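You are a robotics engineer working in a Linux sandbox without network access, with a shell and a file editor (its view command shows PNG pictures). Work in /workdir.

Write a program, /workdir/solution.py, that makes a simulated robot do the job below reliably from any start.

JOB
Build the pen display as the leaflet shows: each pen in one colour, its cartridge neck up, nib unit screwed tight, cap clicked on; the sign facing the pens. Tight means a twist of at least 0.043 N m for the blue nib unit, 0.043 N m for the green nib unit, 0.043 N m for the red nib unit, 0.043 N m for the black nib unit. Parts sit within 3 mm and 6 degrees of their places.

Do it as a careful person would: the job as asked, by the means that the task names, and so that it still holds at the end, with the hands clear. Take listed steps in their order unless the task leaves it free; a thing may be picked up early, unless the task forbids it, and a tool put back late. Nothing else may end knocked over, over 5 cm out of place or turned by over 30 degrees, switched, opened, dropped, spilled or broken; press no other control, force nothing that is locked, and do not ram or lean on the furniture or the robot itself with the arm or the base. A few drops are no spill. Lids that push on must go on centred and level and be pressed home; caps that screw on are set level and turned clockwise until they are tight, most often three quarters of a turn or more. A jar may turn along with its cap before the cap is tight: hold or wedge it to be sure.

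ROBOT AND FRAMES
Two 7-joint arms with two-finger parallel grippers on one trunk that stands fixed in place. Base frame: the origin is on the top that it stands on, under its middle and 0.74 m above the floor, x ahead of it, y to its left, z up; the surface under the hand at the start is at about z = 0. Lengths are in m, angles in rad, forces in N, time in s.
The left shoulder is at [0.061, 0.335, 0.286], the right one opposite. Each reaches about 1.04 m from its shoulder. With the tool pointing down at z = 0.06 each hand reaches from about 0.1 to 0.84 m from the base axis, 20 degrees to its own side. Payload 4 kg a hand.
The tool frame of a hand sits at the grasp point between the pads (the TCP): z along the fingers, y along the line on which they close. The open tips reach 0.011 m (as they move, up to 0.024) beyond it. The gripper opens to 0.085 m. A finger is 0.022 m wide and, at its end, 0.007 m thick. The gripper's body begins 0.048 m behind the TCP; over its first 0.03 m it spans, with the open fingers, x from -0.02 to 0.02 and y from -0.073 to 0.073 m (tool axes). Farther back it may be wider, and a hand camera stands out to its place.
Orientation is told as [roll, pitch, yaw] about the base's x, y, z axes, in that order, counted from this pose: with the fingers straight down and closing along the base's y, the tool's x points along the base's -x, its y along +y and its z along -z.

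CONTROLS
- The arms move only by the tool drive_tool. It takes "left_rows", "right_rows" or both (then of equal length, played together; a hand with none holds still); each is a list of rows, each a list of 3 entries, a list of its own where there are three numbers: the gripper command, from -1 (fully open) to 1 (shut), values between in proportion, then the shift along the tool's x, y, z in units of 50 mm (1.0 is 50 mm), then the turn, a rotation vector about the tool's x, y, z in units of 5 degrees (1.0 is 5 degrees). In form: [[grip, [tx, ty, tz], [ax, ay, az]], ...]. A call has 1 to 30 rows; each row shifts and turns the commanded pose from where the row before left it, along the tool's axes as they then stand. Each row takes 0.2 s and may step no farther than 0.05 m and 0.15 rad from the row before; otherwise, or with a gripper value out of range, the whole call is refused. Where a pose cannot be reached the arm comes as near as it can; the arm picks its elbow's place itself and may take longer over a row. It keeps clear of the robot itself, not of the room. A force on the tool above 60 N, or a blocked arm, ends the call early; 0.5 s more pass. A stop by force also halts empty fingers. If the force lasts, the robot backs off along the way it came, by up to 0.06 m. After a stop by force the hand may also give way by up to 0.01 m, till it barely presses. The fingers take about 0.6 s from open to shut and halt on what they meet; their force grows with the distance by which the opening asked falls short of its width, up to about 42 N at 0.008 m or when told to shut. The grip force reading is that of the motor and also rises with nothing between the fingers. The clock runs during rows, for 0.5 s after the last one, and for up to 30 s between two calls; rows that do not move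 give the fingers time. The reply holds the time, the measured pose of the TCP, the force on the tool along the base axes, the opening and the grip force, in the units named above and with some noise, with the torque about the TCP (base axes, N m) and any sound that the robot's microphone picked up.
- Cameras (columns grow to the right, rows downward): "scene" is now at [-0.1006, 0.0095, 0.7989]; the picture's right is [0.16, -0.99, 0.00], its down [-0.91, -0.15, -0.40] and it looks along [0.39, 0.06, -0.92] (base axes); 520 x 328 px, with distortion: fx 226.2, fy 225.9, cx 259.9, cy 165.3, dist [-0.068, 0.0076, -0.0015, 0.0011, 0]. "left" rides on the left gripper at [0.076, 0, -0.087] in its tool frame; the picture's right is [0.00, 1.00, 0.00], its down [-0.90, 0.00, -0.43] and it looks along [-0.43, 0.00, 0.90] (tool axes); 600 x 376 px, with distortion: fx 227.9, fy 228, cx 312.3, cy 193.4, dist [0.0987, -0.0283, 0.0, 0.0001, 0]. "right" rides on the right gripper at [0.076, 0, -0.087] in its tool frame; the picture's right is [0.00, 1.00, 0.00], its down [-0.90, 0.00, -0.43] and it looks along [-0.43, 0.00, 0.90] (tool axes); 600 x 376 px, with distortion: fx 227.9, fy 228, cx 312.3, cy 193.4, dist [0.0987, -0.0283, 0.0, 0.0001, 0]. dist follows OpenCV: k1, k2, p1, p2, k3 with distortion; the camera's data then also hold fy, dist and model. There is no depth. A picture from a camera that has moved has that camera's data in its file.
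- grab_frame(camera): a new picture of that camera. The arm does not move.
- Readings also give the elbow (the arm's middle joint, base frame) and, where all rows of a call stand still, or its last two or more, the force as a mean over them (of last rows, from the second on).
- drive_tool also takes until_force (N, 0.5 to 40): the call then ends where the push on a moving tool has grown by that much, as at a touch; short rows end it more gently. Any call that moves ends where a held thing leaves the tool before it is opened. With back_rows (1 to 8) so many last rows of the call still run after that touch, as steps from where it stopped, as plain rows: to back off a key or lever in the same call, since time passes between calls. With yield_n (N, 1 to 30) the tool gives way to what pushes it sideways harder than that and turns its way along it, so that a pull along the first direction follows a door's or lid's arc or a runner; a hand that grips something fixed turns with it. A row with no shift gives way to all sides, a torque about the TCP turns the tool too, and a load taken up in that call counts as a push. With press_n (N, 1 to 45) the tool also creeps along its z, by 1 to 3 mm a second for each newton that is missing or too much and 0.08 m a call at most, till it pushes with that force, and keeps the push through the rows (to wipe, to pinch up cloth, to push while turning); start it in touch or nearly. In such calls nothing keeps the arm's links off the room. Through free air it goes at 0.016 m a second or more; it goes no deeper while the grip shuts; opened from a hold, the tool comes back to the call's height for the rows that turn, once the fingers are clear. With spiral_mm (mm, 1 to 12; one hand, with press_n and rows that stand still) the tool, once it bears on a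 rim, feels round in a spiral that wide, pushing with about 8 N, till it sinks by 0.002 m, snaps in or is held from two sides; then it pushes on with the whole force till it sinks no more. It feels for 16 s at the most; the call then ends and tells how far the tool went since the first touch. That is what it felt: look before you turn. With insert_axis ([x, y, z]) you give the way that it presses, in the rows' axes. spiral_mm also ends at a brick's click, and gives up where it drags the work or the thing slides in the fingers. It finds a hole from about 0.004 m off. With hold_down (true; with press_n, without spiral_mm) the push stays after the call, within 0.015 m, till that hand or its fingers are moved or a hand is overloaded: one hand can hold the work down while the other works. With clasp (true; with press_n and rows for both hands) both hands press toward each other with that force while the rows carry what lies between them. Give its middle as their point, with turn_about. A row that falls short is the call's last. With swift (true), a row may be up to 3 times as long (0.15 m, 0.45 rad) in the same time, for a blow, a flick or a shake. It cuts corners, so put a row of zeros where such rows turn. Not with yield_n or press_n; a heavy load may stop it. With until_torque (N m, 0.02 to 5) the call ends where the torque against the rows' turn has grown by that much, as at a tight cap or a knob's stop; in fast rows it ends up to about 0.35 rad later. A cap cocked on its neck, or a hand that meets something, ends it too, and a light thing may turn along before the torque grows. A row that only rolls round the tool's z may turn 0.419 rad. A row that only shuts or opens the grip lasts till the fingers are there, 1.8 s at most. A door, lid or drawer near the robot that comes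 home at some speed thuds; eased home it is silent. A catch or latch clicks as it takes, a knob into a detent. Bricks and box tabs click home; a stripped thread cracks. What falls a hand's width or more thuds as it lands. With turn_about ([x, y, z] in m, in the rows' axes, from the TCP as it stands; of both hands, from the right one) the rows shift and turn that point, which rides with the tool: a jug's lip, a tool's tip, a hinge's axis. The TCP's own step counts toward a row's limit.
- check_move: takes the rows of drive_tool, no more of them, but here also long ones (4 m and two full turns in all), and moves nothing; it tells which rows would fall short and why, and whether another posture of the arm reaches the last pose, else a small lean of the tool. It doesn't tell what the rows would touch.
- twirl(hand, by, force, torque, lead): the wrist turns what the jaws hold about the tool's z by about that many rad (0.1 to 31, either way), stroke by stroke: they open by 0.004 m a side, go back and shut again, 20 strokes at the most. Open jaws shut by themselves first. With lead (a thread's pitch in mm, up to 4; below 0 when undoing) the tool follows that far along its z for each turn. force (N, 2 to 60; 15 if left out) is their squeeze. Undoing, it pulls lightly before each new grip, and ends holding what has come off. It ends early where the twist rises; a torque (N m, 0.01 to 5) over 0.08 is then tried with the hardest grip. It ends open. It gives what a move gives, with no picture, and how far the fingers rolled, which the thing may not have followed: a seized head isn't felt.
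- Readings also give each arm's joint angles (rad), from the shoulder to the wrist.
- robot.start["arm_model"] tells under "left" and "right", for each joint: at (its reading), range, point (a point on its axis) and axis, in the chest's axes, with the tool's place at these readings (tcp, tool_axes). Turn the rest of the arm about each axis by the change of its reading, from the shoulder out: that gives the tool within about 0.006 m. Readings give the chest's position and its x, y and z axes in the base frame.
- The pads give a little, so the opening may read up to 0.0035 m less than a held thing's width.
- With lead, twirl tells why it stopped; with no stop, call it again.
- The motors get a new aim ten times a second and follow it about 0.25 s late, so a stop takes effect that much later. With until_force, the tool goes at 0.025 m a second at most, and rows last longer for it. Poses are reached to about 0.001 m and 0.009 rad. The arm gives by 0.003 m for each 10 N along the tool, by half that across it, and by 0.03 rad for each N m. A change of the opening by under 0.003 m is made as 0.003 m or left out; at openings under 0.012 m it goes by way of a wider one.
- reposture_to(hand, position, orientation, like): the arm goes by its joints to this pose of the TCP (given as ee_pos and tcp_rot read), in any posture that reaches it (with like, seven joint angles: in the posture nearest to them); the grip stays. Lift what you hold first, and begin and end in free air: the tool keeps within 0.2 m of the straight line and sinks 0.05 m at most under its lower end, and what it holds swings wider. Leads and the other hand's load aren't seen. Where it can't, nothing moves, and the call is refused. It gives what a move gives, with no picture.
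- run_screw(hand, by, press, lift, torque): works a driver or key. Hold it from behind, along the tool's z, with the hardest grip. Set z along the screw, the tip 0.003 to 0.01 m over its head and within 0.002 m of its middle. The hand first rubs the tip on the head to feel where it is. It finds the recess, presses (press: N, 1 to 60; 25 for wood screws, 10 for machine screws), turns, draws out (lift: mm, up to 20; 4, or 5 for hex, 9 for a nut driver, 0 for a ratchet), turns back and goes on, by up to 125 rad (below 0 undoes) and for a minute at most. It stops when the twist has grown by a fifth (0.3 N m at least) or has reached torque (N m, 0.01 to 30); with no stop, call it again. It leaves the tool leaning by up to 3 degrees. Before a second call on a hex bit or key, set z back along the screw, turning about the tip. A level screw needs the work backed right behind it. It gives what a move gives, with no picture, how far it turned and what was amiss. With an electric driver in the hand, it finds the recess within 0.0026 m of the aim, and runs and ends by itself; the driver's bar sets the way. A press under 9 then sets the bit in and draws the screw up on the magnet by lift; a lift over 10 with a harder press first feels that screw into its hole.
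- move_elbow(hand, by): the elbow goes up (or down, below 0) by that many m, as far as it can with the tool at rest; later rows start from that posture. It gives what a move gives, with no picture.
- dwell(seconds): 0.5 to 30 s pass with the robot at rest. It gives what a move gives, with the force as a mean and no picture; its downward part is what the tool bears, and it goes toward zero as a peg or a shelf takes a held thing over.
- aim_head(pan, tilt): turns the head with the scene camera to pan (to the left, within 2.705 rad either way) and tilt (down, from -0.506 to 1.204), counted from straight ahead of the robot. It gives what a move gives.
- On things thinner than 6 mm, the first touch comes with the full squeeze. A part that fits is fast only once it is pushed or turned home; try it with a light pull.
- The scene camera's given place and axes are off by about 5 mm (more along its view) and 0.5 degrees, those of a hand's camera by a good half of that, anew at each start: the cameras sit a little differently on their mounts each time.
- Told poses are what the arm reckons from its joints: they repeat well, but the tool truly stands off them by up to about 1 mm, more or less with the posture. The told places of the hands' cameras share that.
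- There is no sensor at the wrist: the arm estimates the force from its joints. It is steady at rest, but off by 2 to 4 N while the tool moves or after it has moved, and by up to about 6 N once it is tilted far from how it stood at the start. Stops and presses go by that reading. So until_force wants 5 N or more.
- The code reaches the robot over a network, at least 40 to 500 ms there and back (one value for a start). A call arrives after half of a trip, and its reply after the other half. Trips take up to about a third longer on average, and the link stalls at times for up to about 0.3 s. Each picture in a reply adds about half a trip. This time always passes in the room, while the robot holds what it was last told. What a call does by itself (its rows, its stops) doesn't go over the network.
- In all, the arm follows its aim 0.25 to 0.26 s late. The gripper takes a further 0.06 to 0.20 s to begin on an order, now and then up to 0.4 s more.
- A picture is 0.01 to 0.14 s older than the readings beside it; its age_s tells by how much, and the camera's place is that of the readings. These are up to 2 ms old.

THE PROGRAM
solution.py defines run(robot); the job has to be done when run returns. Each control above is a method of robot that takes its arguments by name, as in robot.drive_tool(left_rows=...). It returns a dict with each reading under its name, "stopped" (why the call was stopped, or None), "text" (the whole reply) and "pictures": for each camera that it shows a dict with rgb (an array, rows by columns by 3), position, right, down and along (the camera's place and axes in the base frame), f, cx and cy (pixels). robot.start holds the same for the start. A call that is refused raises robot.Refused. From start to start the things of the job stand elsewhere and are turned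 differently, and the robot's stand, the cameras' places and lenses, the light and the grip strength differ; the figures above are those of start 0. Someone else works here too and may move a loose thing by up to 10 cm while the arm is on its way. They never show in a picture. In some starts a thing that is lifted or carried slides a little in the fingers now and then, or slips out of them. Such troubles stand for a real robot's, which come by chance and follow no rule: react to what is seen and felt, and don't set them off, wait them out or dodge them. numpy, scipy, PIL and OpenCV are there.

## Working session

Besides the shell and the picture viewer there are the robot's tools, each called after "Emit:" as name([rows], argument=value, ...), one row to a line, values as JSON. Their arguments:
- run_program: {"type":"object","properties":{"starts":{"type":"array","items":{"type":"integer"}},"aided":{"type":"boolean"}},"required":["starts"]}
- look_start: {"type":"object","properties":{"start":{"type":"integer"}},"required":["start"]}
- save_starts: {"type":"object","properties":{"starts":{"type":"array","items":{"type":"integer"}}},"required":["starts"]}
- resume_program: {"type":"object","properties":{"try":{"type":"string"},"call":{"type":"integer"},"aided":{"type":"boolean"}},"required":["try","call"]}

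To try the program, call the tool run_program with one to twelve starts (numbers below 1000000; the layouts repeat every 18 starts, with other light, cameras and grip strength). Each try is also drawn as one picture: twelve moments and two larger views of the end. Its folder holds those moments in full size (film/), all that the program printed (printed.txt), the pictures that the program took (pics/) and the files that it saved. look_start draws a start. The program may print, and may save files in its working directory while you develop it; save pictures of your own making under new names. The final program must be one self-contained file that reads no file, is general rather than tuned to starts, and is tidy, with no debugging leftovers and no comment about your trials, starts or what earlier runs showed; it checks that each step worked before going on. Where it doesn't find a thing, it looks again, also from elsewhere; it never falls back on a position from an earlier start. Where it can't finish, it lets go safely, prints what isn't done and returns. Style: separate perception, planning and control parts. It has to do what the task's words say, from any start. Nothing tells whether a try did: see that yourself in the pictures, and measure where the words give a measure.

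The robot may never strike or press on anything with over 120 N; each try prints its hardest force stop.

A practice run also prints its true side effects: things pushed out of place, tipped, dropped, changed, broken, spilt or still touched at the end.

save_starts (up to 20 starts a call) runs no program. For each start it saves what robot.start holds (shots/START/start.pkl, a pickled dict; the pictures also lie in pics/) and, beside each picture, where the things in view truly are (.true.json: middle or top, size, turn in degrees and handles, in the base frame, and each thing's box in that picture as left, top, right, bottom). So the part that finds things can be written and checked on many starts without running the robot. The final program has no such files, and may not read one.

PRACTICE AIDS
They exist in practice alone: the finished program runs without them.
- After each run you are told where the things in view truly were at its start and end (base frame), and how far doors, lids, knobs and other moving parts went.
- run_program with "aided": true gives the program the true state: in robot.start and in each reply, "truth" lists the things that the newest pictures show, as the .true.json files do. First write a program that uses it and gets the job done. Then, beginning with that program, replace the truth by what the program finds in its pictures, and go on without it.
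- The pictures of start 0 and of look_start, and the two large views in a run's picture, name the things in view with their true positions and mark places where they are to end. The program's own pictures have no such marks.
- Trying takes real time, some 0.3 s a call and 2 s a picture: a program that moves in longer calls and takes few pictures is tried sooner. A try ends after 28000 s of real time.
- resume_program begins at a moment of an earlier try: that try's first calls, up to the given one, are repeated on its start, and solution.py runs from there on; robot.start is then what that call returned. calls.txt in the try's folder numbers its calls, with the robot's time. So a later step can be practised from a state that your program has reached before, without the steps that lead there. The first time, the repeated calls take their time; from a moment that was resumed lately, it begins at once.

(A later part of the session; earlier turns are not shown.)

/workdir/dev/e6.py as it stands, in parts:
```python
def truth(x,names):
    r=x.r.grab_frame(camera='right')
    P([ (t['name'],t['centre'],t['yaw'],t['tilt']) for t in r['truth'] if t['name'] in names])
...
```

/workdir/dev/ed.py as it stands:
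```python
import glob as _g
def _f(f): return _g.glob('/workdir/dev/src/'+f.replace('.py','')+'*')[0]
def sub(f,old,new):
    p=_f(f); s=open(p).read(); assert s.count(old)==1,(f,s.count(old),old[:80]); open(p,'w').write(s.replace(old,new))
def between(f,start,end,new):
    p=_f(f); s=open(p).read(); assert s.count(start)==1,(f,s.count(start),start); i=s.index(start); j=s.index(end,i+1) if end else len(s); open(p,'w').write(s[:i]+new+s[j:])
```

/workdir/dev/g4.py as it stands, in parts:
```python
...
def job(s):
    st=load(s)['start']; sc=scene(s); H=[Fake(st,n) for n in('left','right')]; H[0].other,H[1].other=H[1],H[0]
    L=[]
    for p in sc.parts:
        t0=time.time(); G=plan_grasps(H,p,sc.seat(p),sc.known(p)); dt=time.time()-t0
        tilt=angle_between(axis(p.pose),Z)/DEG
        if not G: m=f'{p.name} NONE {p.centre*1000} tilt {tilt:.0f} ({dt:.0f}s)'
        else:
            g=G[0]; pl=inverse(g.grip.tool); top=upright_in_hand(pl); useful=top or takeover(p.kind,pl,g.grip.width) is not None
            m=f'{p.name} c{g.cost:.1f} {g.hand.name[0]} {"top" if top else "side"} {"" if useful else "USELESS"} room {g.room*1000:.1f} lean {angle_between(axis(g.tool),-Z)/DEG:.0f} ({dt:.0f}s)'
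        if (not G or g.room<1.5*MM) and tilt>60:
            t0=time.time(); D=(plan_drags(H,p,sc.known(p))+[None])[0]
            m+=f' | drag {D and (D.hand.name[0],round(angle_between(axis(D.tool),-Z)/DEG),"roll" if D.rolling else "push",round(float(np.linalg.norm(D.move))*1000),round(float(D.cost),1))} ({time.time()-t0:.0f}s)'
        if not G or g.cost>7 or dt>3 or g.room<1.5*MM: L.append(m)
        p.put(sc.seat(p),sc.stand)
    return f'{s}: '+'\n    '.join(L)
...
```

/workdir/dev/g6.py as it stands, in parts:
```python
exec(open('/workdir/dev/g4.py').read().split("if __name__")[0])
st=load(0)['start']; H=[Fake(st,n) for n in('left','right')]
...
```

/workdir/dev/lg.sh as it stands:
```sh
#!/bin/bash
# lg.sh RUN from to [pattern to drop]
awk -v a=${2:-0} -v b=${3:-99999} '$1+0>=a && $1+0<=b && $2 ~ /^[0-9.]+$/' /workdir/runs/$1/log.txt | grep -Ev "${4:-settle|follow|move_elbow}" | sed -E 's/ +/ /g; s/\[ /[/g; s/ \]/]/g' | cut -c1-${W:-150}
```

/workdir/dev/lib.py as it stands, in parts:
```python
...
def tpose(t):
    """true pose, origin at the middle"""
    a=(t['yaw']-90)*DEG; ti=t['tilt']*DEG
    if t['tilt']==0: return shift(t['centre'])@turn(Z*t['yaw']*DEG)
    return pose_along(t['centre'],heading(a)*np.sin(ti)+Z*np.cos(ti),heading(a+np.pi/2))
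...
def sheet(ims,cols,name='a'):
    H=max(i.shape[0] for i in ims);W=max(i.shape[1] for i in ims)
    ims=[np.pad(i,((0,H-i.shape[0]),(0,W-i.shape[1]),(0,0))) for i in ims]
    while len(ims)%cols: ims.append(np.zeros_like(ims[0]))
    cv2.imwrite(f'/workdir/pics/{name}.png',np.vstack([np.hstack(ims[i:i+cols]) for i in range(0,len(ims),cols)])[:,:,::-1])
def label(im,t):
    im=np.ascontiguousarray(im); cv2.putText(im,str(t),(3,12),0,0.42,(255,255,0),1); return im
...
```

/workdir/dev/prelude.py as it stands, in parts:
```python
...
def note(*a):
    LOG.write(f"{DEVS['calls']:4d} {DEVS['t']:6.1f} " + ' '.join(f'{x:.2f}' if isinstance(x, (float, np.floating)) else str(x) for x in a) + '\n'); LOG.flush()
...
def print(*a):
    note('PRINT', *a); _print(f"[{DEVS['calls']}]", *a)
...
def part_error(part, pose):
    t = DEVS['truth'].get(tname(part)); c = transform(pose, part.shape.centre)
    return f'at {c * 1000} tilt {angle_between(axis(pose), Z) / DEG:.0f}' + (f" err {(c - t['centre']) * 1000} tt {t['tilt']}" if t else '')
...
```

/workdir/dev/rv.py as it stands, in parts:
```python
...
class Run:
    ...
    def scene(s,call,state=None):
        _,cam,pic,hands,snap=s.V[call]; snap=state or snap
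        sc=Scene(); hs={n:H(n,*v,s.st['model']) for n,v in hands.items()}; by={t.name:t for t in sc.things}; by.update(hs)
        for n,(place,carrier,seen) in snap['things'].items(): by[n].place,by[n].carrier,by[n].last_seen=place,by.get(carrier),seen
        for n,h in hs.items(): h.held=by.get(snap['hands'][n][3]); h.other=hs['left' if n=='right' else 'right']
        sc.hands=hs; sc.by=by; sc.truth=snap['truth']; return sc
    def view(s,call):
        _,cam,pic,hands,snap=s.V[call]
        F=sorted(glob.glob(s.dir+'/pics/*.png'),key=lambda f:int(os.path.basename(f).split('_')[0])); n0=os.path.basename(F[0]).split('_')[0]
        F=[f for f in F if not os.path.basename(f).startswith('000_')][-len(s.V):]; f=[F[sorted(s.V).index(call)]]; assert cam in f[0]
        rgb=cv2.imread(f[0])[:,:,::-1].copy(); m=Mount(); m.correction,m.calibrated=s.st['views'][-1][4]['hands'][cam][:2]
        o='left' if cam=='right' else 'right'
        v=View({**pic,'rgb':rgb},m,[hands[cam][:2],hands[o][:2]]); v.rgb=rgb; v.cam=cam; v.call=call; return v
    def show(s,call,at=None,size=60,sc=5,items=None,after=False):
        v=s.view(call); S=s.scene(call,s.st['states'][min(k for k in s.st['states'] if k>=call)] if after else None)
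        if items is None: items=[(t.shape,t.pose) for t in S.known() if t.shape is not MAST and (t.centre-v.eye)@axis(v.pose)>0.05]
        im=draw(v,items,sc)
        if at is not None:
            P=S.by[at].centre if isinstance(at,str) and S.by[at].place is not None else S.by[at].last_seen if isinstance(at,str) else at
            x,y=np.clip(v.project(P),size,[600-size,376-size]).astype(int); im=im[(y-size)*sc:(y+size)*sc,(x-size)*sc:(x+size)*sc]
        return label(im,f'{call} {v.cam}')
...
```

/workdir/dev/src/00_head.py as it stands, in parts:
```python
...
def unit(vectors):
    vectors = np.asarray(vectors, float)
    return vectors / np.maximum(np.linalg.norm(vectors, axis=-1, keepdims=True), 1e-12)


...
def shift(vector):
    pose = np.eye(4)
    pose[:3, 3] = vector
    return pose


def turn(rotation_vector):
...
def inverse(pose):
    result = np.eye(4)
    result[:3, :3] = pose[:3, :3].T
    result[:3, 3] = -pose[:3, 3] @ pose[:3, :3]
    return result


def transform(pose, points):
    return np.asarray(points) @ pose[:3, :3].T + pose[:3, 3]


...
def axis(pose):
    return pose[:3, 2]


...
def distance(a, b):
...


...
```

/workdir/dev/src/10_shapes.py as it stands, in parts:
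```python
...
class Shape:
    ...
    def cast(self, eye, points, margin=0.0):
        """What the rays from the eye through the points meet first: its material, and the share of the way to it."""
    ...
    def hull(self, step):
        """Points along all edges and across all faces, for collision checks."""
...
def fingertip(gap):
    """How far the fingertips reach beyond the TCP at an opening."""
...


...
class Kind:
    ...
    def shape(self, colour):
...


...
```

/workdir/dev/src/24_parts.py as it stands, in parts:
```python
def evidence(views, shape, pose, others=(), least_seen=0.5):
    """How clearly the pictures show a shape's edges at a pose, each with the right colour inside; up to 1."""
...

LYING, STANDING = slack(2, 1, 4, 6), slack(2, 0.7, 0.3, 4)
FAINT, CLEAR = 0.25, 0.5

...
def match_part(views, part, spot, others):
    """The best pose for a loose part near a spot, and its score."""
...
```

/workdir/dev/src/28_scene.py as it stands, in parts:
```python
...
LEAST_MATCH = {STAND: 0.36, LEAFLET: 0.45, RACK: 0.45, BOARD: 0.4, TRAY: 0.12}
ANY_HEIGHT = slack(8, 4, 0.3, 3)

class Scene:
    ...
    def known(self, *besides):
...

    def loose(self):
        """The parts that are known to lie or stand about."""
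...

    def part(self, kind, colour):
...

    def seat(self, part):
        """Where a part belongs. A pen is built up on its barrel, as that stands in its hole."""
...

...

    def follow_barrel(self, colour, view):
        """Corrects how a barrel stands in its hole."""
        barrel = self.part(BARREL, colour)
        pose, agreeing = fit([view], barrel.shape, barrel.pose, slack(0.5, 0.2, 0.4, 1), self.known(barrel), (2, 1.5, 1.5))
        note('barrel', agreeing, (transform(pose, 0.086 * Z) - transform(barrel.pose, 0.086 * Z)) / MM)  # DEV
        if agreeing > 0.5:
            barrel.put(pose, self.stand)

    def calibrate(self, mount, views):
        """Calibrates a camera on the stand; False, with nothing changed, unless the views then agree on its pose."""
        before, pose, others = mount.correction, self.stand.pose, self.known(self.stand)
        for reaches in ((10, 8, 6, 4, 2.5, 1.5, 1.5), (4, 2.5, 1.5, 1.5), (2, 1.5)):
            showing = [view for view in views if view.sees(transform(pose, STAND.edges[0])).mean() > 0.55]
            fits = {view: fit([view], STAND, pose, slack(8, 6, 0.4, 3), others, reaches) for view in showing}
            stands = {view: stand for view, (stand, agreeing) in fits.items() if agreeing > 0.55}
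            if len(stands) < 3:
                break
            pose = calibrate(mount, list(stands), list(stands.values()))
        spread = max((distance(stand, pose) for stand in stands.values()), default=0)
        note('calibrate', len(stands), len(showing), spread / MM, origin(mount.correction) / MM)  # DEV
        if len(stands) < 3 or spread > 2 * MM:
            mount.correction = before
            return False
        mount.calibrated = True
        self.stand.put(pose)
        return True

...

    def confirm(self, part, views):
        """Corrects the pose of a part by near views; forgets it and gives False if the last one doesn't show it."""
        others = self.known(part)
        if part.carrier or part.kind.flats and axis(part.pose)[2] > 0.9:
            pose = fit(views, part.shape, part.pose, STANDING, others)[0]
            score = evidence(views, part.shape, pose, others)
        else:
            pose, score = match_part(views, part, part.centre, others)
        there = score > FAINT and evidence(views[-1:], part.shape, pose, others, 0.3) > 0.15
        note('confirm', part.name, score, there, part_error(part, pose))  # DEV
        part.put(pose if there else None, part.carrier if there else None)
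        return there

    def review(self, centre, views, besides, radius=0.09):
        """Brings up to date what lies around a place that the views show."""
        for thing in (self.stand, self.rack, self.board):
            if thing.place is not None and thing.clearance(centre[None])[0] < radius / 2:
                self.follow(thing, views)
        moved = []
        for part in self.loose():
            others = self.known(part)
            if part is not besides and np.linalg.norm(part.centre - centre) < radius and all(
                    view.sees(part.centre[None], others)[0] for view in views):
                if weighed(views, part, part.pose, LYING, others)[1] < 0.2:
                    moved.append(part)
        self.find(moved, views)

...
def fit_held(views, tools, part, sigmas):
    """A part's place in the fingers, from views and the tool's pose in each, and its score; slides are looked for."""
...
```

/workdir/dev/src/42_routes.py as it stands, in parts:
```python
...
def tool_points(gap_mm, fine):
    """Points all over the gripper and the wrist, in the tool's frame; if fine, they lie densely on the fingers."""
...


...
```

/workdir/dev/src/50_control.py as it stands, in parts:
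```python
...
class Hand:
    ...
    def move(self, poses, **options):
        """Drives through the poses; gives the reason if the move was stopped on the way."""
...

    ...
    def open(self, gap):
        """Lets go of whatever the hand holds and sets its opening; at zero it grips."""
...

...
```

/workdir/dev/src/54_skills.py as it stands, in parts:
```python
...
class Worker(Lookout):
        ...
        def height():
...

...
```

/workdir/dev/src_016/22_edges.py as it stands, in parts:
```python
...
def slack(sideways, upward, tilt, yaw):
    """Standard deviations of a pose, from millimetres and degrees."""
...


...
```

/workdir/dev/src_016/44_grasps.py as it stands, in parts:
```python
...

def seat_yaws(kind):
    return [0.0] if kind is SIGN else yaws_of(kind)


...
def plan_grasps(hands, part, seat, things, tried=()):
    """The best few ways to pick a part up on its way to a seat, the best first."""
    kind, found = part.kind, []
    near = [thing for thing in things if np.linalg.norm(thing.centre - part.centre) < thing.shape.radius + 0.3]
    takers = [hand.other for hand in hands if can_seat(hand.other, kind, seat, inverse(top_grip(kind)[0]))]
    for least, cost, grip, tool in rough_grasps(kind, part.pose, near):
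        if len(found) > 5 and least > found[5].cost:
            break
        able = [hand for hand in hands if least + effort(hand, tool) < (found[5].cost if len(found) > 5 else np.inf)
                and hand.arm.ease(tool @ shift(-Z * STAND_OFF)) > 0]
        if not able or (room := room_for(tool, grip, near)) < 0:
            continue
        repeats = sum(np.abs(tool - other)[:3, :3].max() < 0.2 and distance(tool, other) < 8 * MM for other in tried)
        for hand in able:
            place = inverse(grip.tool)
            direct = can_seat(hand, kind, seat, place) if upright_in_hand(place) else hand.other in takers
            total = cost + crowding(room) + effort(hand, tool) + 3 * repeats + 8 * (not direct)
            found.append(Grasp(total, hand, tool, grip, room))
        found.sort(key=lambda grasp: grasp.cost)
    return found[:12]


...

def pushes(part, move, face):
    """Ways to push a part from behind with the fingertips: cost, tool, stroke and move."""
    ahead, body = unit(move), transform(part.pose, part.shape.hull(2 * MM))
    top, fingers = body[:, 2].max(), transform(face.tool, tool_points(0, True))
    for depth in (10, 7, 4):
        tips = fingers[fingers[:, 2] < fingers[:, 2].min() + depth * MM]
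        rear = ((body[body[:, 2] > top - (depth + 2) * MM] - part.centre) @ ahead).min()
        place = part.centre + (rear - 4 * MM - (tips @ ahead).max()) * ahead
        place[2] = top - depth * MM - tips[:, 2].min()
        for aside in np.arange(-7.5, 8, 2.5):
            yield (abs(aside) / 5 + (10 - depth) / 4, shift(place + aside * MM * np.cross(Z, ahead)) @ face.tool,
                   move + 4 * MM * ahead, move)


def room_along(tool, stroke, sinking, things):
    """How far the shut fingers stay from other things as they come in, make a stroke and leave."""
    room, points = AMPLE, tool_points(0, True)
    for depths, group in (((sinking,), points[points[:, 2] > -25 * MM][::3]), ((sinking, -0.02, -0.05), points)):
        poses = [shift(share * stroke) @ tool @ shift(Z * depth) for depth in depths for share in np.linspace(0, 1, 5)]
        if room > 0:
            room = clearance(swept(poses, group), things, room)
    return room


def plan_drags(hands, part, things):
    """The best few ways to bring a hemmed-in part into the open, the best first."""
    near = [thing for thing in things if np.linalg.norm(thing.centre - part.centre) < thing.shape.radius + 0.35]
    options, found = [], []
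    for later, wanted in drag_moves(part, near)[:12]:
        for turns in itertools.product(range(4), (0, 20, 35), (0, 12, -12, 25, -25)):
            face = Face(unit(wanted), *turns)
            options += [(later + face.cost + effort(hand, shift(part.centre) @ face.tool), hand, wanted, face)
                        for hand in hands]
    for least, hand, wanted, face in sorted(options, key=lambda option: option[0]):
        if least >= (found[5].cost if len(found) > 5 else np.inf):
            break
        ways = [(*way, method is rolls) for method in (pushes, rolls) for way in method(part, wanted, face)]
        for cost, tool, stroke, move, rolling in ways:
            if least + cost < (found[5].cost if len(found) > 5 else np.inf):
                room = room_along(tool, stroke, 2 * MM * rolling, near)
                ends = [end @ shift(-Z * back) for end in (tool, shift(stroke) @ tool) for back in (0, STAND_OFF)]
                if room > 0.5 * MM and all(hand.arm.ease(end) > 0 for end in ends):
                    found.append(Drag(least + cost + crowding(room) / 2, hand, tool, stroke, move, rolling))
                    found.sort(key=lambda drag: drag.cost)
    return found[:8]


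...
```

```bash
cd /workdir; export OMP_NUM_THREADS=1 OPENBLAS_NUM_THREADS=1; cat > /tmp/t7.py <<'E'
exec(open('/workdir/dev/rv.py').read().split("if __name__")[0])
ims=[]
r=Run('016_start5')
for c in (246,249,253,307):
    c=min(r.V,key=lambda k:abs(k-c)); S=r.scene(c); nxt=min(k for k in r.V if k>c); S2=r.scene(c,r.V[nxt][4])
    print(c,S.truth['green pen barrel']['centre'],S.truth['green pen barrel']['tilt'],S2.by['green barrel'].centre, S.truth['pen stand'].get('centre'),S2.stand.centre, S.truth['green ink cartridge']['centre'],S2.by['green cartridge'].centre)
    ims.append(r.show(c,'green cartridge' if c<250 else transform(S.by['green barrel'].pose,Z*.1),60,5,items=[(t.shape,t.pose) for t in (S2.stand,S2.by['green barrel'],S2.by['green cartridge'])]))
sheet(ims,2)
E
python /tmp/t7.py;  dev/lg.sh 016_start5 295 320
```

```text
246 [0.262, -0.101, 0.051] 0 [ 0.26 -0.1   0.05] [0.277, -0.066, 0.015] [ 0.28 -0.07  0.02] [0.33, 0.026, 0.285] [0.33 0.03 0.29]
249 [0.262, -0.101, 0.051] 0 [ 0.26 -0.1   0.05] [0.277, -0.066, 0.015] [ 0.28 -0.07  0.02] [0.33, 0.028, 0.283] [0.33 0.03 0.29]
253 [0.262, -0.101, 0.051] 0 [ 0.26 -0.1   0.05] [0.277, -0.066, 0.015] [ 0.28 -0.07  0.01] [0.279, -0.115, 0.16] [ 0.28 -0.12  0.16]
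307 [0.262, -0.101, 0.051] 0 [ 0.26 -0.1   0.05] [0.277, -0.066, 0.015] [ 0.28 -0.07  0.01] [0.278, -0.117, 0.161] [ 0.26 -0.1   0.07]
 295 525.2 PRINT Setback: the green cartridge did not go in.
 295 525.2 == green cartridge 3
 300 536.5 inspect green cartridge 0.69 d[10.36 2.43 -1.42] r[-0.56 9.53 1.09]
 303 540.9 inspect2 0.61 d[-0. -1.56 -0.] r[0.01 0. -0.] d[-0.77 -0. -6.03] r[-0.01 0.05 -0.05]
 307 548.7 barrel 0.92 [-0.23 -0.56 0.]
 307 548.7 hover left [-0.83 -0.79 -0.14]
 307 548.7 own view 0.71 [-1.41 1.45] d[-1.41 -1.11 0.48] r[0.87 -0.68 -0.01]
 312 559.7 lowered green cartridge [0. 0. 0.] [0.42 1.16 1.91]
 314 562.1 == black cartridge 1
 318 566.2 confirm black cartridge 0.51 True at [282.57 155.36 41.72] tilt 0 err [-0.43 0.36 -1.28] tt 0
 318 566.2 take black cartridge left 0.00 4.00 0.00 20.80
```

View /workdir/pics/a.png

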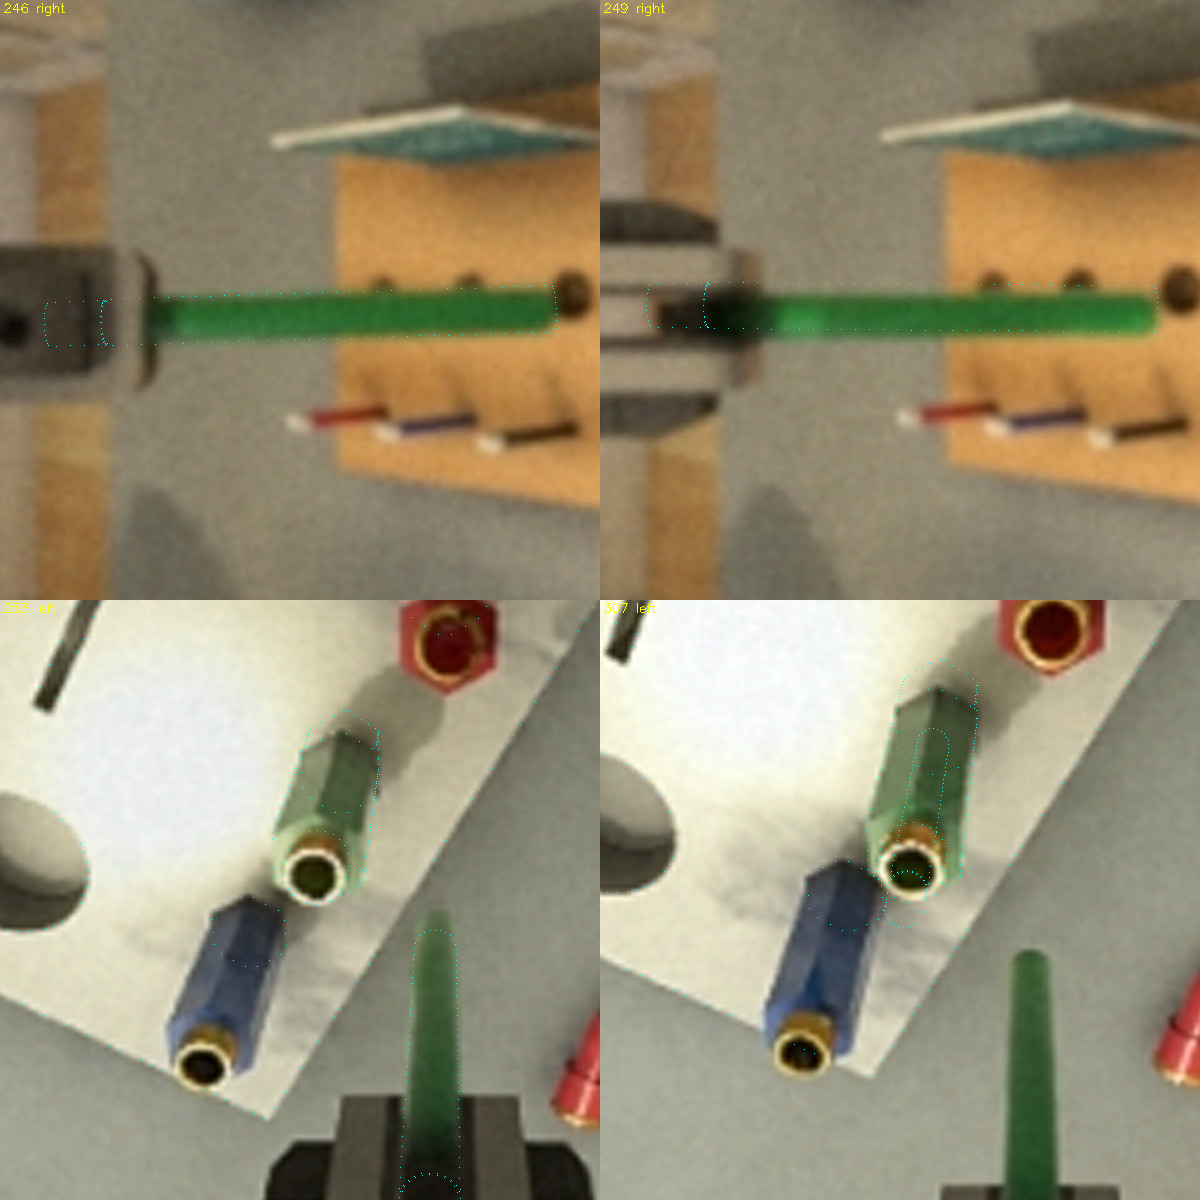

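```bash
cd /workdir; export OMP_NUM_THREADS=1 OPENBLAS_NUM_THREADS=1; cat > /tmp/t8.py <<'E'
exec(open('/workdir/dev/rv.py').read().split("if __name__")[0])
from multiprocessing import Pool
def job(s):
    r=Run(f'016_start{s}'); out=[]; seen=set()
    for l in open(r.dir+'/log.txt'):
        w=l.split()
        if len(w)>4 and w[2]=='confirm' and w[4] in('barrel','cartridge','sign'):
            c=int(w[0]); S=r.scene(c); n=w[3]+' '+w[4]; p=S.by[n]
            if p.carrier is not S.rack or n in seen: continue
            seen.add(n); v=r.view(c); O=S.known(p)
            pose,ag=fit([v],p.shape,p.pose,slack(1.5,0.5,0.3,1),O); ev=evidence([v],p.shape,pose,O)
            neg=[]
            for d in (X*.02,Y*.02,-X*.012,-Y*.025):
                q,a=fit([v],p.shape,shift(d)@p.pose,slack(1.5,0.5,0.3,1),O); neg.append((a,evidence([v],p.shape,q,O)))
            ra=fit([v],RACK,S.rack.pose,ON_TABLE,S.known(S.rack))[1]
            out.append((w[4],ev,ag,ra,max(a for a,e in neg),max(e for a,e in neg),max(a+e for a,e in neg)))
    return out
with Pool(2) as p: R=sum(p.map(job,[2,3,4,5,6,7,9,10,11,12]),[])
for k in('barrel','cartridge','sign'):
    A=np.array([x[1:] for x in R if x[0]==k]); print(k,len(A))
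    for j,nm in enumerate(('ev','ag','rack','neg ag','neg ev','neg sum')): print('  ',nm,np.percentile(A[:,j],[0,10,50,90,100]))
    print('   sum',np.percentile(A[:,0]+A[:,1],[0,10,50,90,100]))
E
python /tmp/t8.py
```

```text
barrel 39
   ev [0.08 0.15 0.35 0.6  0.66]
   ag [0.26 0.46 0.58 0.78 0.91]
   rack [0.96 0.97 1.   1.   1.  ]
   neg ag [0.11 0.13 0.17 0.41 0.63]
   neg ev [-0.1  -0.06  0.09  0.22  0.32]
   neg sum [0.09 0.13 0.24 0.62 0.77]
   sum [0.56 0.65 0.92 1.38 1.56]
cartridge 28
   ev [0.31 0.42 0.55 0.66 0.69]
   ag [0.35 0.45 0.65 0.77 0.87]
   rack [0.98 1.   1.   1.   1.  ]
   neg ag [0.14 0.17 0.24 0.32 0.46]
   neg ev [-0.01  0.02  0.07  0.16  0.22]
   neg sum [0.12 0.19 0.3  0.42 0.63]
   sum [0.73 0.89 1.19 1.35 1.5 ]
sign 4
   ev [0.57 0.58 0.65 0.71 0.72]
   ag [0.86 0.87 0.92 0.97 0.98]
   rack [1. 1. 1. 1. 1.]
   neg ag [0.78 0.79 0.82 0.85 0.87]
   neg ev [0.49 0.52 0.62 0.65 0.66]
   neg sum [1.24 1.28 1.42 1.47 1.47]
   sum [1.46 1.46 1.56 1.68 1.71]
```

```bash
cd /workdir; export OMP_NUM_THREADS=1 OPENBLAS_NUM_THREADS=1; cat > /tmp/e3.py <<'E'
exec(open('/workdir/dev/ed.py').read())
sub('24_parts','slack(2, 0.7, 0.3, 4)','slack(2, 0.7, 0.3, 1)')
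between('28_scene','    def follow_barrel(','    def calibrate(','''    def follow_barrel(self, colour, view):
        """Corrects how a barrel stands in its hole."""
        barrel = self.part(BARREL, colour)
        pose, agreeing = fit([view], barrel.shape, self.seat(barrel), IN_HOLE, self.known(barrel), (2.5, 1.5, 1.5))
        note('barrel', agreeing, (transform(pose, 0.086 * Z) - transform(self.seat(barrel), 0.086 * Z)) / MM)  # DEV
        barrel.put(pose if agreeing > 0.5 else self.seat(barrel), self.stand)

''')
sub('28_scene','ANY_HEIGHT = slack(8, 4, 0.3, 3)','ANY_HEIGHT, IN_HOLE = slack(8, 4, 0.3, 3), slack(0.6, 0.2, 0.4, 1)')
between('28_scene','    def confirm(','    def review(','''    def confirm(self, part, views):
        """Corrects the pose of a part by near views; forgets it and gives False if the last one doesn't show it.

        A racked part counts as there while its rack is: seen from above, glints hide its colour.
        """
        others = self.known(part)
        if part.carrier:
            pose = fit(views, part.shape, part.pose, STANDING, others)[0]
            there = fit(views, RACK, self.rack.pose, ON_TABLE, self.known(self.rack), (1.5,))[1] > 0.7
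            note('confirm', part.name, there, part_error(part, pose))  # DEV
        else:
            pose, score = match_part(views, part, part.centre, others)
            moved = np.linalg.norm(transform(pose, part.shape.centre) - part.centre) > 6 * MM
            there = score > (DISTINCT if moved else FAINT) and evidence(views[-1:], part.shape, pose, others, 0.3) > 0.15
            note('confirm', part.name, score, there, part_error(part, pose))  # DEV
        part.put(pose if there else None, part.carrier if there else None)
        return there

''')
sub('24_parts','FAINT, CLEAR = 0.25, 0.5','FAINT, DISTINCT, CLEAR = 0.25, 0.4, 0.5')
between('44_grasps','def pushes(','def room_along','''def lead(points, ahead, part):
    """How far some points can go in a direction before the first of them meets a part."""
    local = inverse(part.pose)
    return 100 * (part.shape.cast(transform(local, part.centre - 100 * ahead), transform(local, points))[1].min() - 1)


def pushes(part, move, face):
    """Ways to push a part from behind with the fingertips: cost, tool, stroke and move.

    A push is the better, the less the place of the contact depends on the fingers' exact height.
    """
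    ahead, fingers = unit(move), tool_points(0, True)
    fingers = transform(face.tool, fingers[fingers[:, 2] > 0])
    top = transform(part.pose, part.shape.hull(2 * MM))[:, 2].max()
    for depth, aside in itertools.product((14, 11, 8, 6), (0, 3, -3, 6, -6)):
        place = part.centre - 0.08 * ahead + aside * MM * np.cross(Z, ahead)
        place[2] = max(top - depth * MM, 3 * MM) - fingers[:, 2].min()
        soonest, latest = (lead(fingers + place + rise * MM * Z, ahead, part) for rise in (-1, 3))
        if latest < min(soonest + 12 * MM, 0.1):
            yield (abs(aside) / 4 + (14 - depth) / 4 + (latest - soonest) / (4 * MM),
                   shift(place + (soonest - 2.5 * MM) * ahead) @ face.tool, move + (latest - soonest + 3.5 * MM) * ahead, move)


''')
sub('44_grasps','''def plan_drags(hands, part, things):''','''def plan_drags(hands, part, things, tried):''')
sub('44_grasps','''        for cost, tool, stroke, move, rolling in ways:
''','''        for cost, tool, stroke, move, rolling in ways:
            cost += 3 * repeats(tool, tried)
''')
sub('44_grasps','''        repeats = sum(np.abs(tool - other)[:3, :3].max() < 0.2 and distance(tool, other) < 8 * MM for other in tried)
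''','')
sub('44_grasps','3 * repeats + 8','3 * repeats(tool, tried) + 8')
sub('44_grasps','''def seat_yaws(kind):''','''def repeats(tool, tried):
    return sum(np.abs(tool - other)[:3, :3].max() < 0.2 and distance(tool, other) < 8 * MM for other in tried)


def seat_yaws(kind):''')
E
python /tmp/e3.py; cat > /tmp/p.py <<'E'
s=open('/workdir/dev/g4.py').read()
s=s.replace("plan_drags(H,p,sc.known(p))","plan_drags(H,p,sc.known(p),[])")
s=s.replace("        if not G or g.cost>7","""        if not G or g.room<1.5*MM:
            for b in sc.loose():
                if b is not p and np.linalg.norm(b.centre-p.centre)<.07:
                    G2=plan_grasps(H,p,sc.seat(p),sc.known(p,b)); G3=plan_grasps(H,b,sc.seat(b),sc.known(b))
                    if G2 and G2[0].room>1.5*MM: m+=f' | without {b.name}: c{G2[0].cost:.1f} room {G2[0].room*1000:.1f} (its own room {G3 and round(G3[0].room*1000,1)})'
        if not G or g.cost>7""")
open('/workdir/dev/g4.py','w').write(s)
E
python /tmp/p.py; time python dev/g4.py
```

```text
0: blue nib unit c8.6 l side  room 3.1 lean 11 (1s)
    green nib unit c7.9 l side  room 4.0 lean 3 (0s)
    black nib unit c11.8 r side  room 0.1 lean 15 (0s) | drag ('r', 0, 'roll', 12, 6.2) (3s) | without blue cap: c8.0 room 2.7 (its own room 3.0)
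    red cap c11.0 r side USELESS room 2.9 lean 17 (0s)
    black cap c9.7 r side USELESS room 3.6 lean 0 (0s)
1: blue nib unit c13.7 r side USELESS room 2.6 lean 2 (2s)
    black nib unit NONE [ 135.31 -266.14    6.02] tilt 101 (0s) | drag ('l', 25, 'roll', 18, 10.8) (6s)
19: blue nib unit c16.7 r side USELESS room 1.8 lean 10 (1s)
    black nib unit NONE [ 135.6  -265.69    6.63] tilt 102 (0s) | drag ('r', 32, 'push', 48, 10.3) (4s)
2: blue nib unit c13.7 r side  room 0.4 lean 29 (0s) | drag ('r', 0, 'roll', 18, 4.4) (2s)
    green nib unit c10.4 r side  room 1.5 lean 29 (0s)
    red nib unit c8.9 r side  room 1.6 lean 38 (0s)
    red cap NONE [ 226.35 -346.62   20.99] tilt 90 (0s) | drag ('r', 25, 'push', 20, 5.8) (1s)
    black cap c9.6 r side USELESS room 3.6 lean 1 (0s)
3: red nib unit c10.4 r side USELESS room 3.0 lean 25 (0s)
    blue cap c11.0 r side  room 0.3 lean 15 (0s) | drag ('r', 0, 'roll', 16, 2.9) (1s) | without green cap: c3.0 room 2.4 (its own room 4.0)
    black cap c9.6 r side USELESS room 2.9 lean 1 (1s)
4: blue nib unit c8.1 r side  room 1.6 lean 26 (0s)
    red nib unit NONE [ 401.68 -572.09    7.35] tilt 99 (0s) | drag ('r', 0, 'roll', 12, 4.6) (2s) | without black nib unit: c3.8 room 3.3 (its own room 2.3)
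    black nib unit c11.5 r side USELESS room 3.1 lean 6 (0s)
    green cap c8.4 r side USELESS room 3.5 lean 1 (0s)
    red cap c9.0 r side USELESS room 3.7 lean 1 (0s)
5: green nib unit NONE [ 241.25 -455.3     6.55] tilt 102 (0s) | drag ('r', 23, 'roll', 16, 6.2) (3s) | without black cap: c1.3 room 4.0 (its own room 2.5)
    blue cap c9.4 r side USELESS room 4.0 lean 0 (0s)
    green cap c8.7 r side  room 0.5 lean 15 (1s) | drag ('r', 0, 'roll', 8, 2.7) (1s) | without purple ink bottle: c0.7 room 3.1 (its own room 4.0)
    black cap c11.4 r side USELESS room 2.5 lean 16 (0s)
6: blue nib unit c9.3 r side  room 0.7 lean 12 (0s) | drag ('r', 0, 'push', 12, 3.4) (3s) | without blue cap: c4.8 room 1.9 (its own room 0.9) | without orange ink bottle: c7.5 room 1.6 (its own room 4.0)
    black nib unit NONE [ 300.41 -338.07   18.62] tilt 98 (0s) | drag ('r', 12, 'roll', 12, 4.2) (1s)
    black cap NONE [ 235.88 -319.12    9.63] tilt 89 (0s) | drag ('r', 25, 'push', 68, 7.6) (3s)
7: blue nib unit NONE [ 399.77 -312.44   18.73] tilt 95 (0s) | drag ('r', 20, 'roll', 16, 5.4) (5s) | without blue cap: c10.3 room 3.0 (its own room 3.8) | without black cap: c1.0 room 3.2 (its own room [])
    green nib unit c8.4 r side USELESS room 3.5 lean 12 (1s)
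    blue cap c8.5 r side USELESS room 3.8 lean 0 (0s)
    black cap c7.0 r side  room 1.0 lean 15 (0s) | drag ('r', 0, 'roll', 8, 2.5) (2s)
8: red nib unit c11.9 r side USELESS room 2.7 lean 11 (1s)
    black nib unit NONE [ 236.55 -288.1     6.73] tilt 101 (0s) | drag ('l', 0, 'roll', 12, 8.3) (3s)
    orange ink bottle c9.8 r side USELESS room 2.1 lean 30 (1s)
9: blue nib unit c19.2 l side USELESS room 1.6 lean 5 (0s)
    green nib unit NONE [ 384.8  -288.97    5.46] tilt 101 (0s) | drag ('r', 37, 'push', 96, 18.9) (12s)
    red nib unit c8.3 r side  room 1.5 lean 16 (1s)
    blue cap c9.4 r side  room 0.8 lean 15 (0s) | drag ('r', 12, 'push', 12, 3.9) (2s)
    green cap c8.4 l side  room 4.0 lean 16 (0s)
    red cap c13.9 r side USELESS room 1.8 lean 15 (1s)
10: green nib unit c18.2 r side USELESS room 0.3 lean 16 (1s) | drag ('r', 12, 'push', 52, 12.8) (6s)
    red nib unit NONE [ 425.82 -219.1     6.44] tilt 101 (0s) | drag ('r', 0, 'push', 32, 8.8) (14s)
    blue cap c12.4 r side USELESS room 1.5 lean 15 (0s)
11: blue nib unit c9.2 r side  room 0.7 lean 18 (0s) | drag ('r', 12, 'roll', 12, 3.6) (1s)
    green nib unit NONE [ 235.58 -328.78    6.25] tilt 101 (0s) | drag ('r', 25, 'push', 32, 8.2) (5s)
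    red nib unit c20.3 l side  room 0.5 lean 20 (0s) | drag ('r', 25, 'roll', 8, 4.4) (1s)
    black nib unit c9.4 r side USELESS room 4.0 lean 20 (0s)
12: red nib unit c10.7 l side  room 3.3 lean 5 (0s)
13: green nib unit c9.2 r side  room 0.6 lean 18 (0s) | drag ('r', 0, 'roll', 16, 2.8) (1s)
    black nib unit NONE [ 197.69 -471.84    6.35] tilt 99 (0s) | drag ('r', 25, 'roll', 18, 5.8) (1s)
    green cap c19.9 r side USELESS room 0.5 lean 30 (1s) | drag ('r', 12, 'push', 20, 5.4) (2s)
14: black nib unit NONE [ 376.99 -269.      6.1 ] tilt 99 (0s) | drag ('r', 12, 'push', 12, 6.3) (8s)
    red cap c8.6 l side  room 4.0 lean 15 (1s)
15: blue nib unit c11.1 r side  room 0.7 lean 15 (0s) | drag ('r', 0, 'roll', 12, 3.2) (2s) | without black cap: c1.8 room 3.7 (its own room 0.2)
    green nib unit NONE [ 182.99 -319.33    6.  ] tilt 101 (0s) | drag ('r', 25, 'push', 32, 9.9) (2s)
    red nib unit c22.2 l side USELESS room 0.0 lean 4 (0s) | drag ('r', 25, 'push', 20, 9.1) (3s)
    black nib unit c20.9 l side USELESS room 0.8 lean 7 (0s) | drag ('r', 12, 'roll', 16, 5.3) (2s)
    blue cap c12.0 r side  room 0.2 lean 15 (1s) | drag ('r', 12, 'push', 12, 6.6) (4s)
    green cap NONE [ 265.95 -176.46    8.48] tilt 89 (0s) | drag ('r', 12, 'roll', 16, 4.0) (2s)
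    black cap c9.3 r side  room 0.2 lean 14 (1s) | drag ('r', 20, 'roll', 8, 3.8) (2s) | without purple ink bottle: c3.7 room 2.7 (its own room 4.0)
16: blue nib unit c10.6 r side  room 0.2 lean 18 (0s) | drag ('r', 0, 'roll', 16, 3.1) (1s)
    red nib unit c8.6 r side  room 1.1 lean 15 (0s) | drag ('r', 0, 'roll', 16, 3.0) (1s)
    red cap c11.7 r side USELESS room 2.8 lean 16 (1s)
    black cap c7.1 r side  room 1.3 lean 1 (0s) | drag ('r', 12, 'roll', 8, 3.3) (2s)
    orange ink bottle c8.9 r side  room 2.3 lean 30 (2s)
17: green nib unit c21.0 l side USELESS room 1.5 lean 5 (0s) | drag ('r', 25, 'roll', 16, 5.6) (4s)
    black nib unit c9.3 r side  room 1.0 lean 15 (0s) | drag ('r', 0, 'roll', 12, 3.0) (1s)
    black cap NONE [ 316.61 -276.45    8.59] tilt 89 (0s) | drag ('r', 0, 'roll', 12, 3.4) (2s)
real	1m46.609s
user	3m21.665s
sys	0m6.440s
```

```bash
cd /workdir; export OMP_NUM_THREADS=1 OPENBLAS_NUM_THREADS=1; cat dev/g5.py; python dev/g5.py 9 1 10 11 15 14; ls pics
```

```text
exec(open('/workdir/dev/g4.py').read().split("if __name__")[0])
def top(sc,c=None,S=1.0,W=400,H=400,extra=()):
    c=origin(sc.board.pose) if c is None else c
    im=np.full((H,W,3),150,np.uint8)
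    def px(P): return np.round(np.c_[W/2-(P[:,1]-c[1])*1000*S,H/2-(P[:,0]-c[0])*1000*S]*16).astype(np.int32)
    L=[]
    for t in sc.known():
        if t.shape in(MAST,LEAFLET): continue
        for pc in (t.shape.pieces[:1] if t.shape is TRAY else t.shape.pieces):
            P=transform(t.pose,pc.corners); col=np.array(COLOURS[pc.material])*(0.7 if t.shape is TRAY or (t.shape is BOARD and P[:,2].max()>.02) else 1)
            L.append((P[:,2].max(),P,col))
    for z,P,col in sorted(L,key=lambda x:x[0]):
        cv2.fillConvexPoly(im,cv2.convexHull(px(P)),tuple(map(int,col)),cv2.LINE_AA,4)
    for P,col in extra: cv2.polylines(im,[cv2.convexHull(px(P))],True,col,1,cv2.LINE_AA,4)
    return im
if __name__=='__main__':
    sheet([label(top(scene(s),S=.9,W=370,H=330),s) for s in range(18)],5)
a.png
b.png
c.png
d.png
scenes0.png
scenes1.png
```

```bash
cd /workdir; export OMP_NUM_THREADS=1 OPENBLAS_NUM_THREADS=1; cat > /tmp/t9.py <<'E'
exec(open('/workdir/dev/g5.py').read().split("if __name__=='__main__'")[0])
sheet([label(top(scene(s),S=1.4,W=560,H=460),s) for s in (9,1,10,11,15,14)],3)
E
python /tmp/t9.py
```

```text
(no output)
```

View /workdir/pics/a.png

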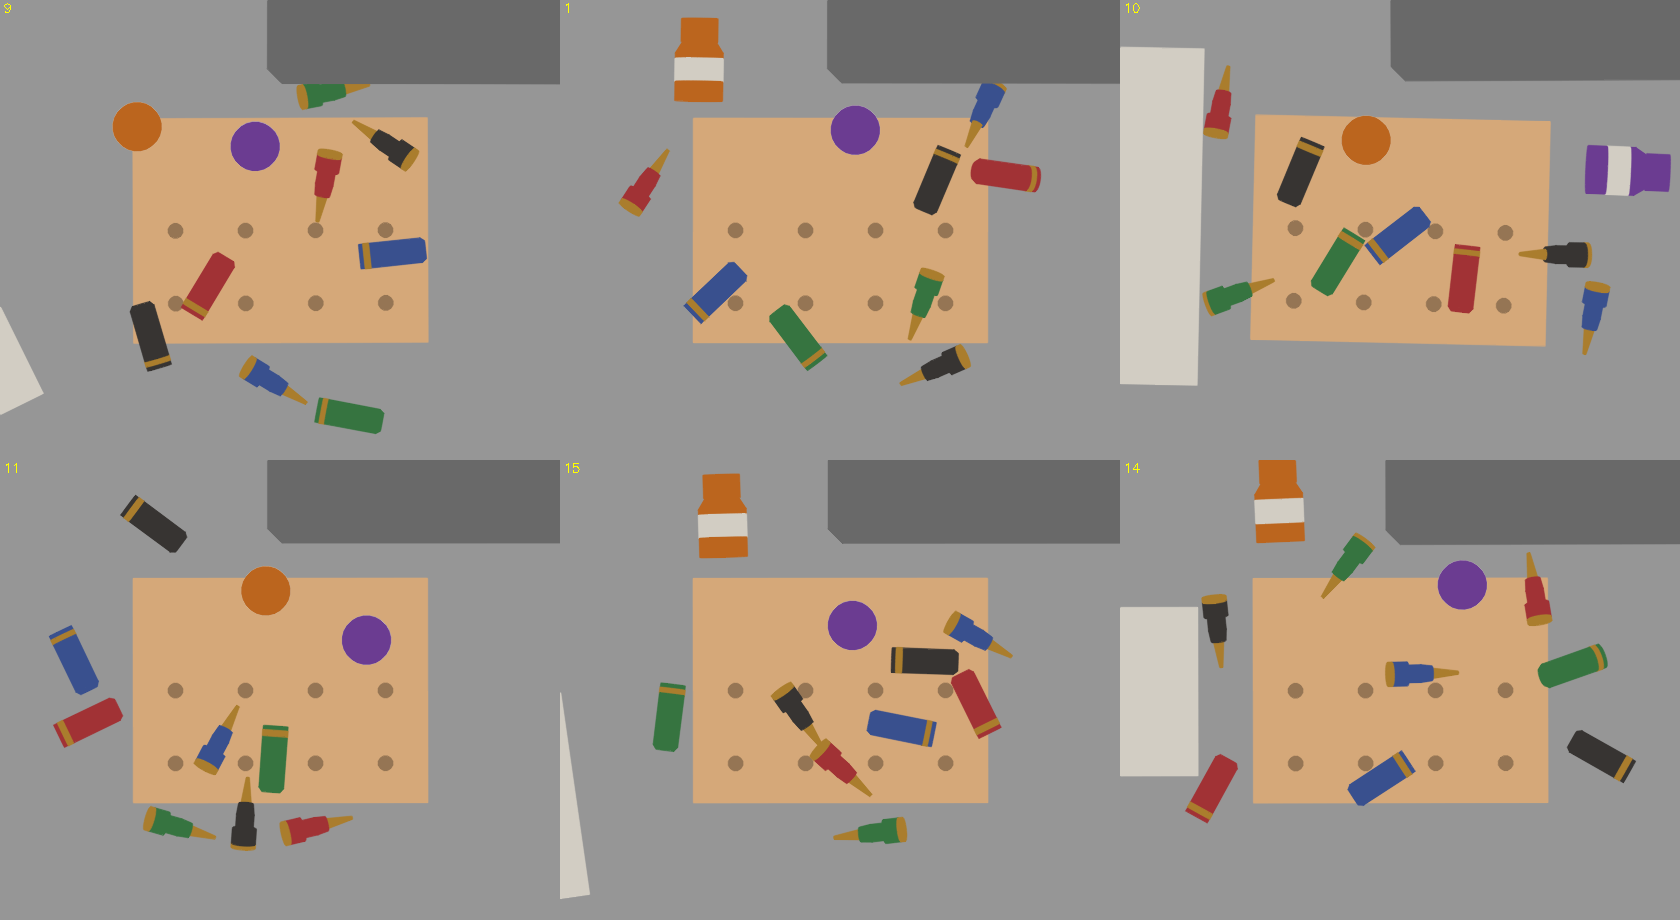

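```bash
cd /workdir; export OMP_NUM_THREADS=1 OPENBLAS_NUM_THREADS=1; cat > /tmp/t10.py <<'E'
exec(open('/workdir/dev/rv.py').read().split("if __name__")[0])
from multiprocessing import Pool
KN = {BARREL: 'pen barrel', CARTRIDGE: 'ink cartridge', NIB: 'nib unit', CAP: 'pen cap', BOTTLE: 'ink bottle'}
def job(s):
    r=Run(f'016_start{s}'); out=[]
    for l in open(r.dir+'/log.txt'):
        w=l.split()
        if len(w)>4 and w[2]=='handover':
            c=int(w[0]); c0=max(k for k in r.V if k<c); S=r.scene(c); S0=r.scene(c0)
            g=[h for h in S.hands.values() if h.held][0]; p=g.held; t=S.truth[p.colour+' '+KN[p.kind]]
            T=tpose(t); ta=axis(T)@g.pose[:3,:3]; tc=transform(inverse(g.pose),t['centre'])
            def e(pl):
                a=axis(pl); return round((np.arctan2(a[2],a[0])-np.arctan2(ta[2],ta[0])+np.pi)%(2*np.pi)/DEG-180), round(float(np.linalg.norm(transform(pl,p.shape.centre)-tc))*1000,1)
            V=[r.view(c0),r.view(c)]; sig=IN_FINGERS + [0, 0.5 * MM, 0, 0, 0, 0]
            first=S0.by[p.name].place; old,so=fit_held(V,[g.pose]*2,p,sig)
            t0=time.time(); res=[]
            for pitch,slide in itertools.product((0,10,-10,20,-20,32,-32),(0,5,-5)):
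                st=turn(Y*pitch*DEG); piv=Z*(fingertip(g.gap)-6*MM); st=shift(piv)@st@shift(-piv)@first@shift(Z*slide*MM)
                pl=fit(V,p.shape,st,sig,reaches=(5,3,2,1.5),frames=[g.pose]*2)[0]
                sc=np.mean([evidence([v],p.shape,g.pose@pl,least_seen=.15) for v in V]); res.append((sc-0.001*abs(pitch)-.002*abs(slide),pl))
            sc,pl=max(res,key=lambda x:x[0])
            out.append(f'{s} {c} {p.name}: prior {e(first)} old {e(old)} {so:.2f} new {e(pl)} {sc:.2f} {time.time()-t0:.1f}s')
    return out
with Pool(2) as p: R=sum(p.map(job,[2,3,5,6,9,10,11]),[])
print('\n'.join(R))
E
python /tmp/t10.py
```

```text
multiprocessing.pool.RemoteTraceback: 
"""
Traceback (most recent call last):
  File "/tmp/t10.py", line 10, in job
    g=[h for h in S.hands.values() if h.held][0]; p=g.held; t=S.truth[p.colour+' '+KN[p.kind]]
                                                              ~~~~~~~^^^^^^^^^^^^^^^^^^^^^^^^^
KeyError: 'black pen cap'
"""

The above exception was the direct cause of the following exception:

Traceback (most recent call last):
  File "/tmp/t10.py", line 24, in <module>
    with Pool(2) as p: R=sum(p.map(job,[2,3,5,6,9,10,11]),[])
                             ~~~~~^^^^^^^^^^^^^^^^^^^^^^^
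KeyError: 'black pen cap'
```

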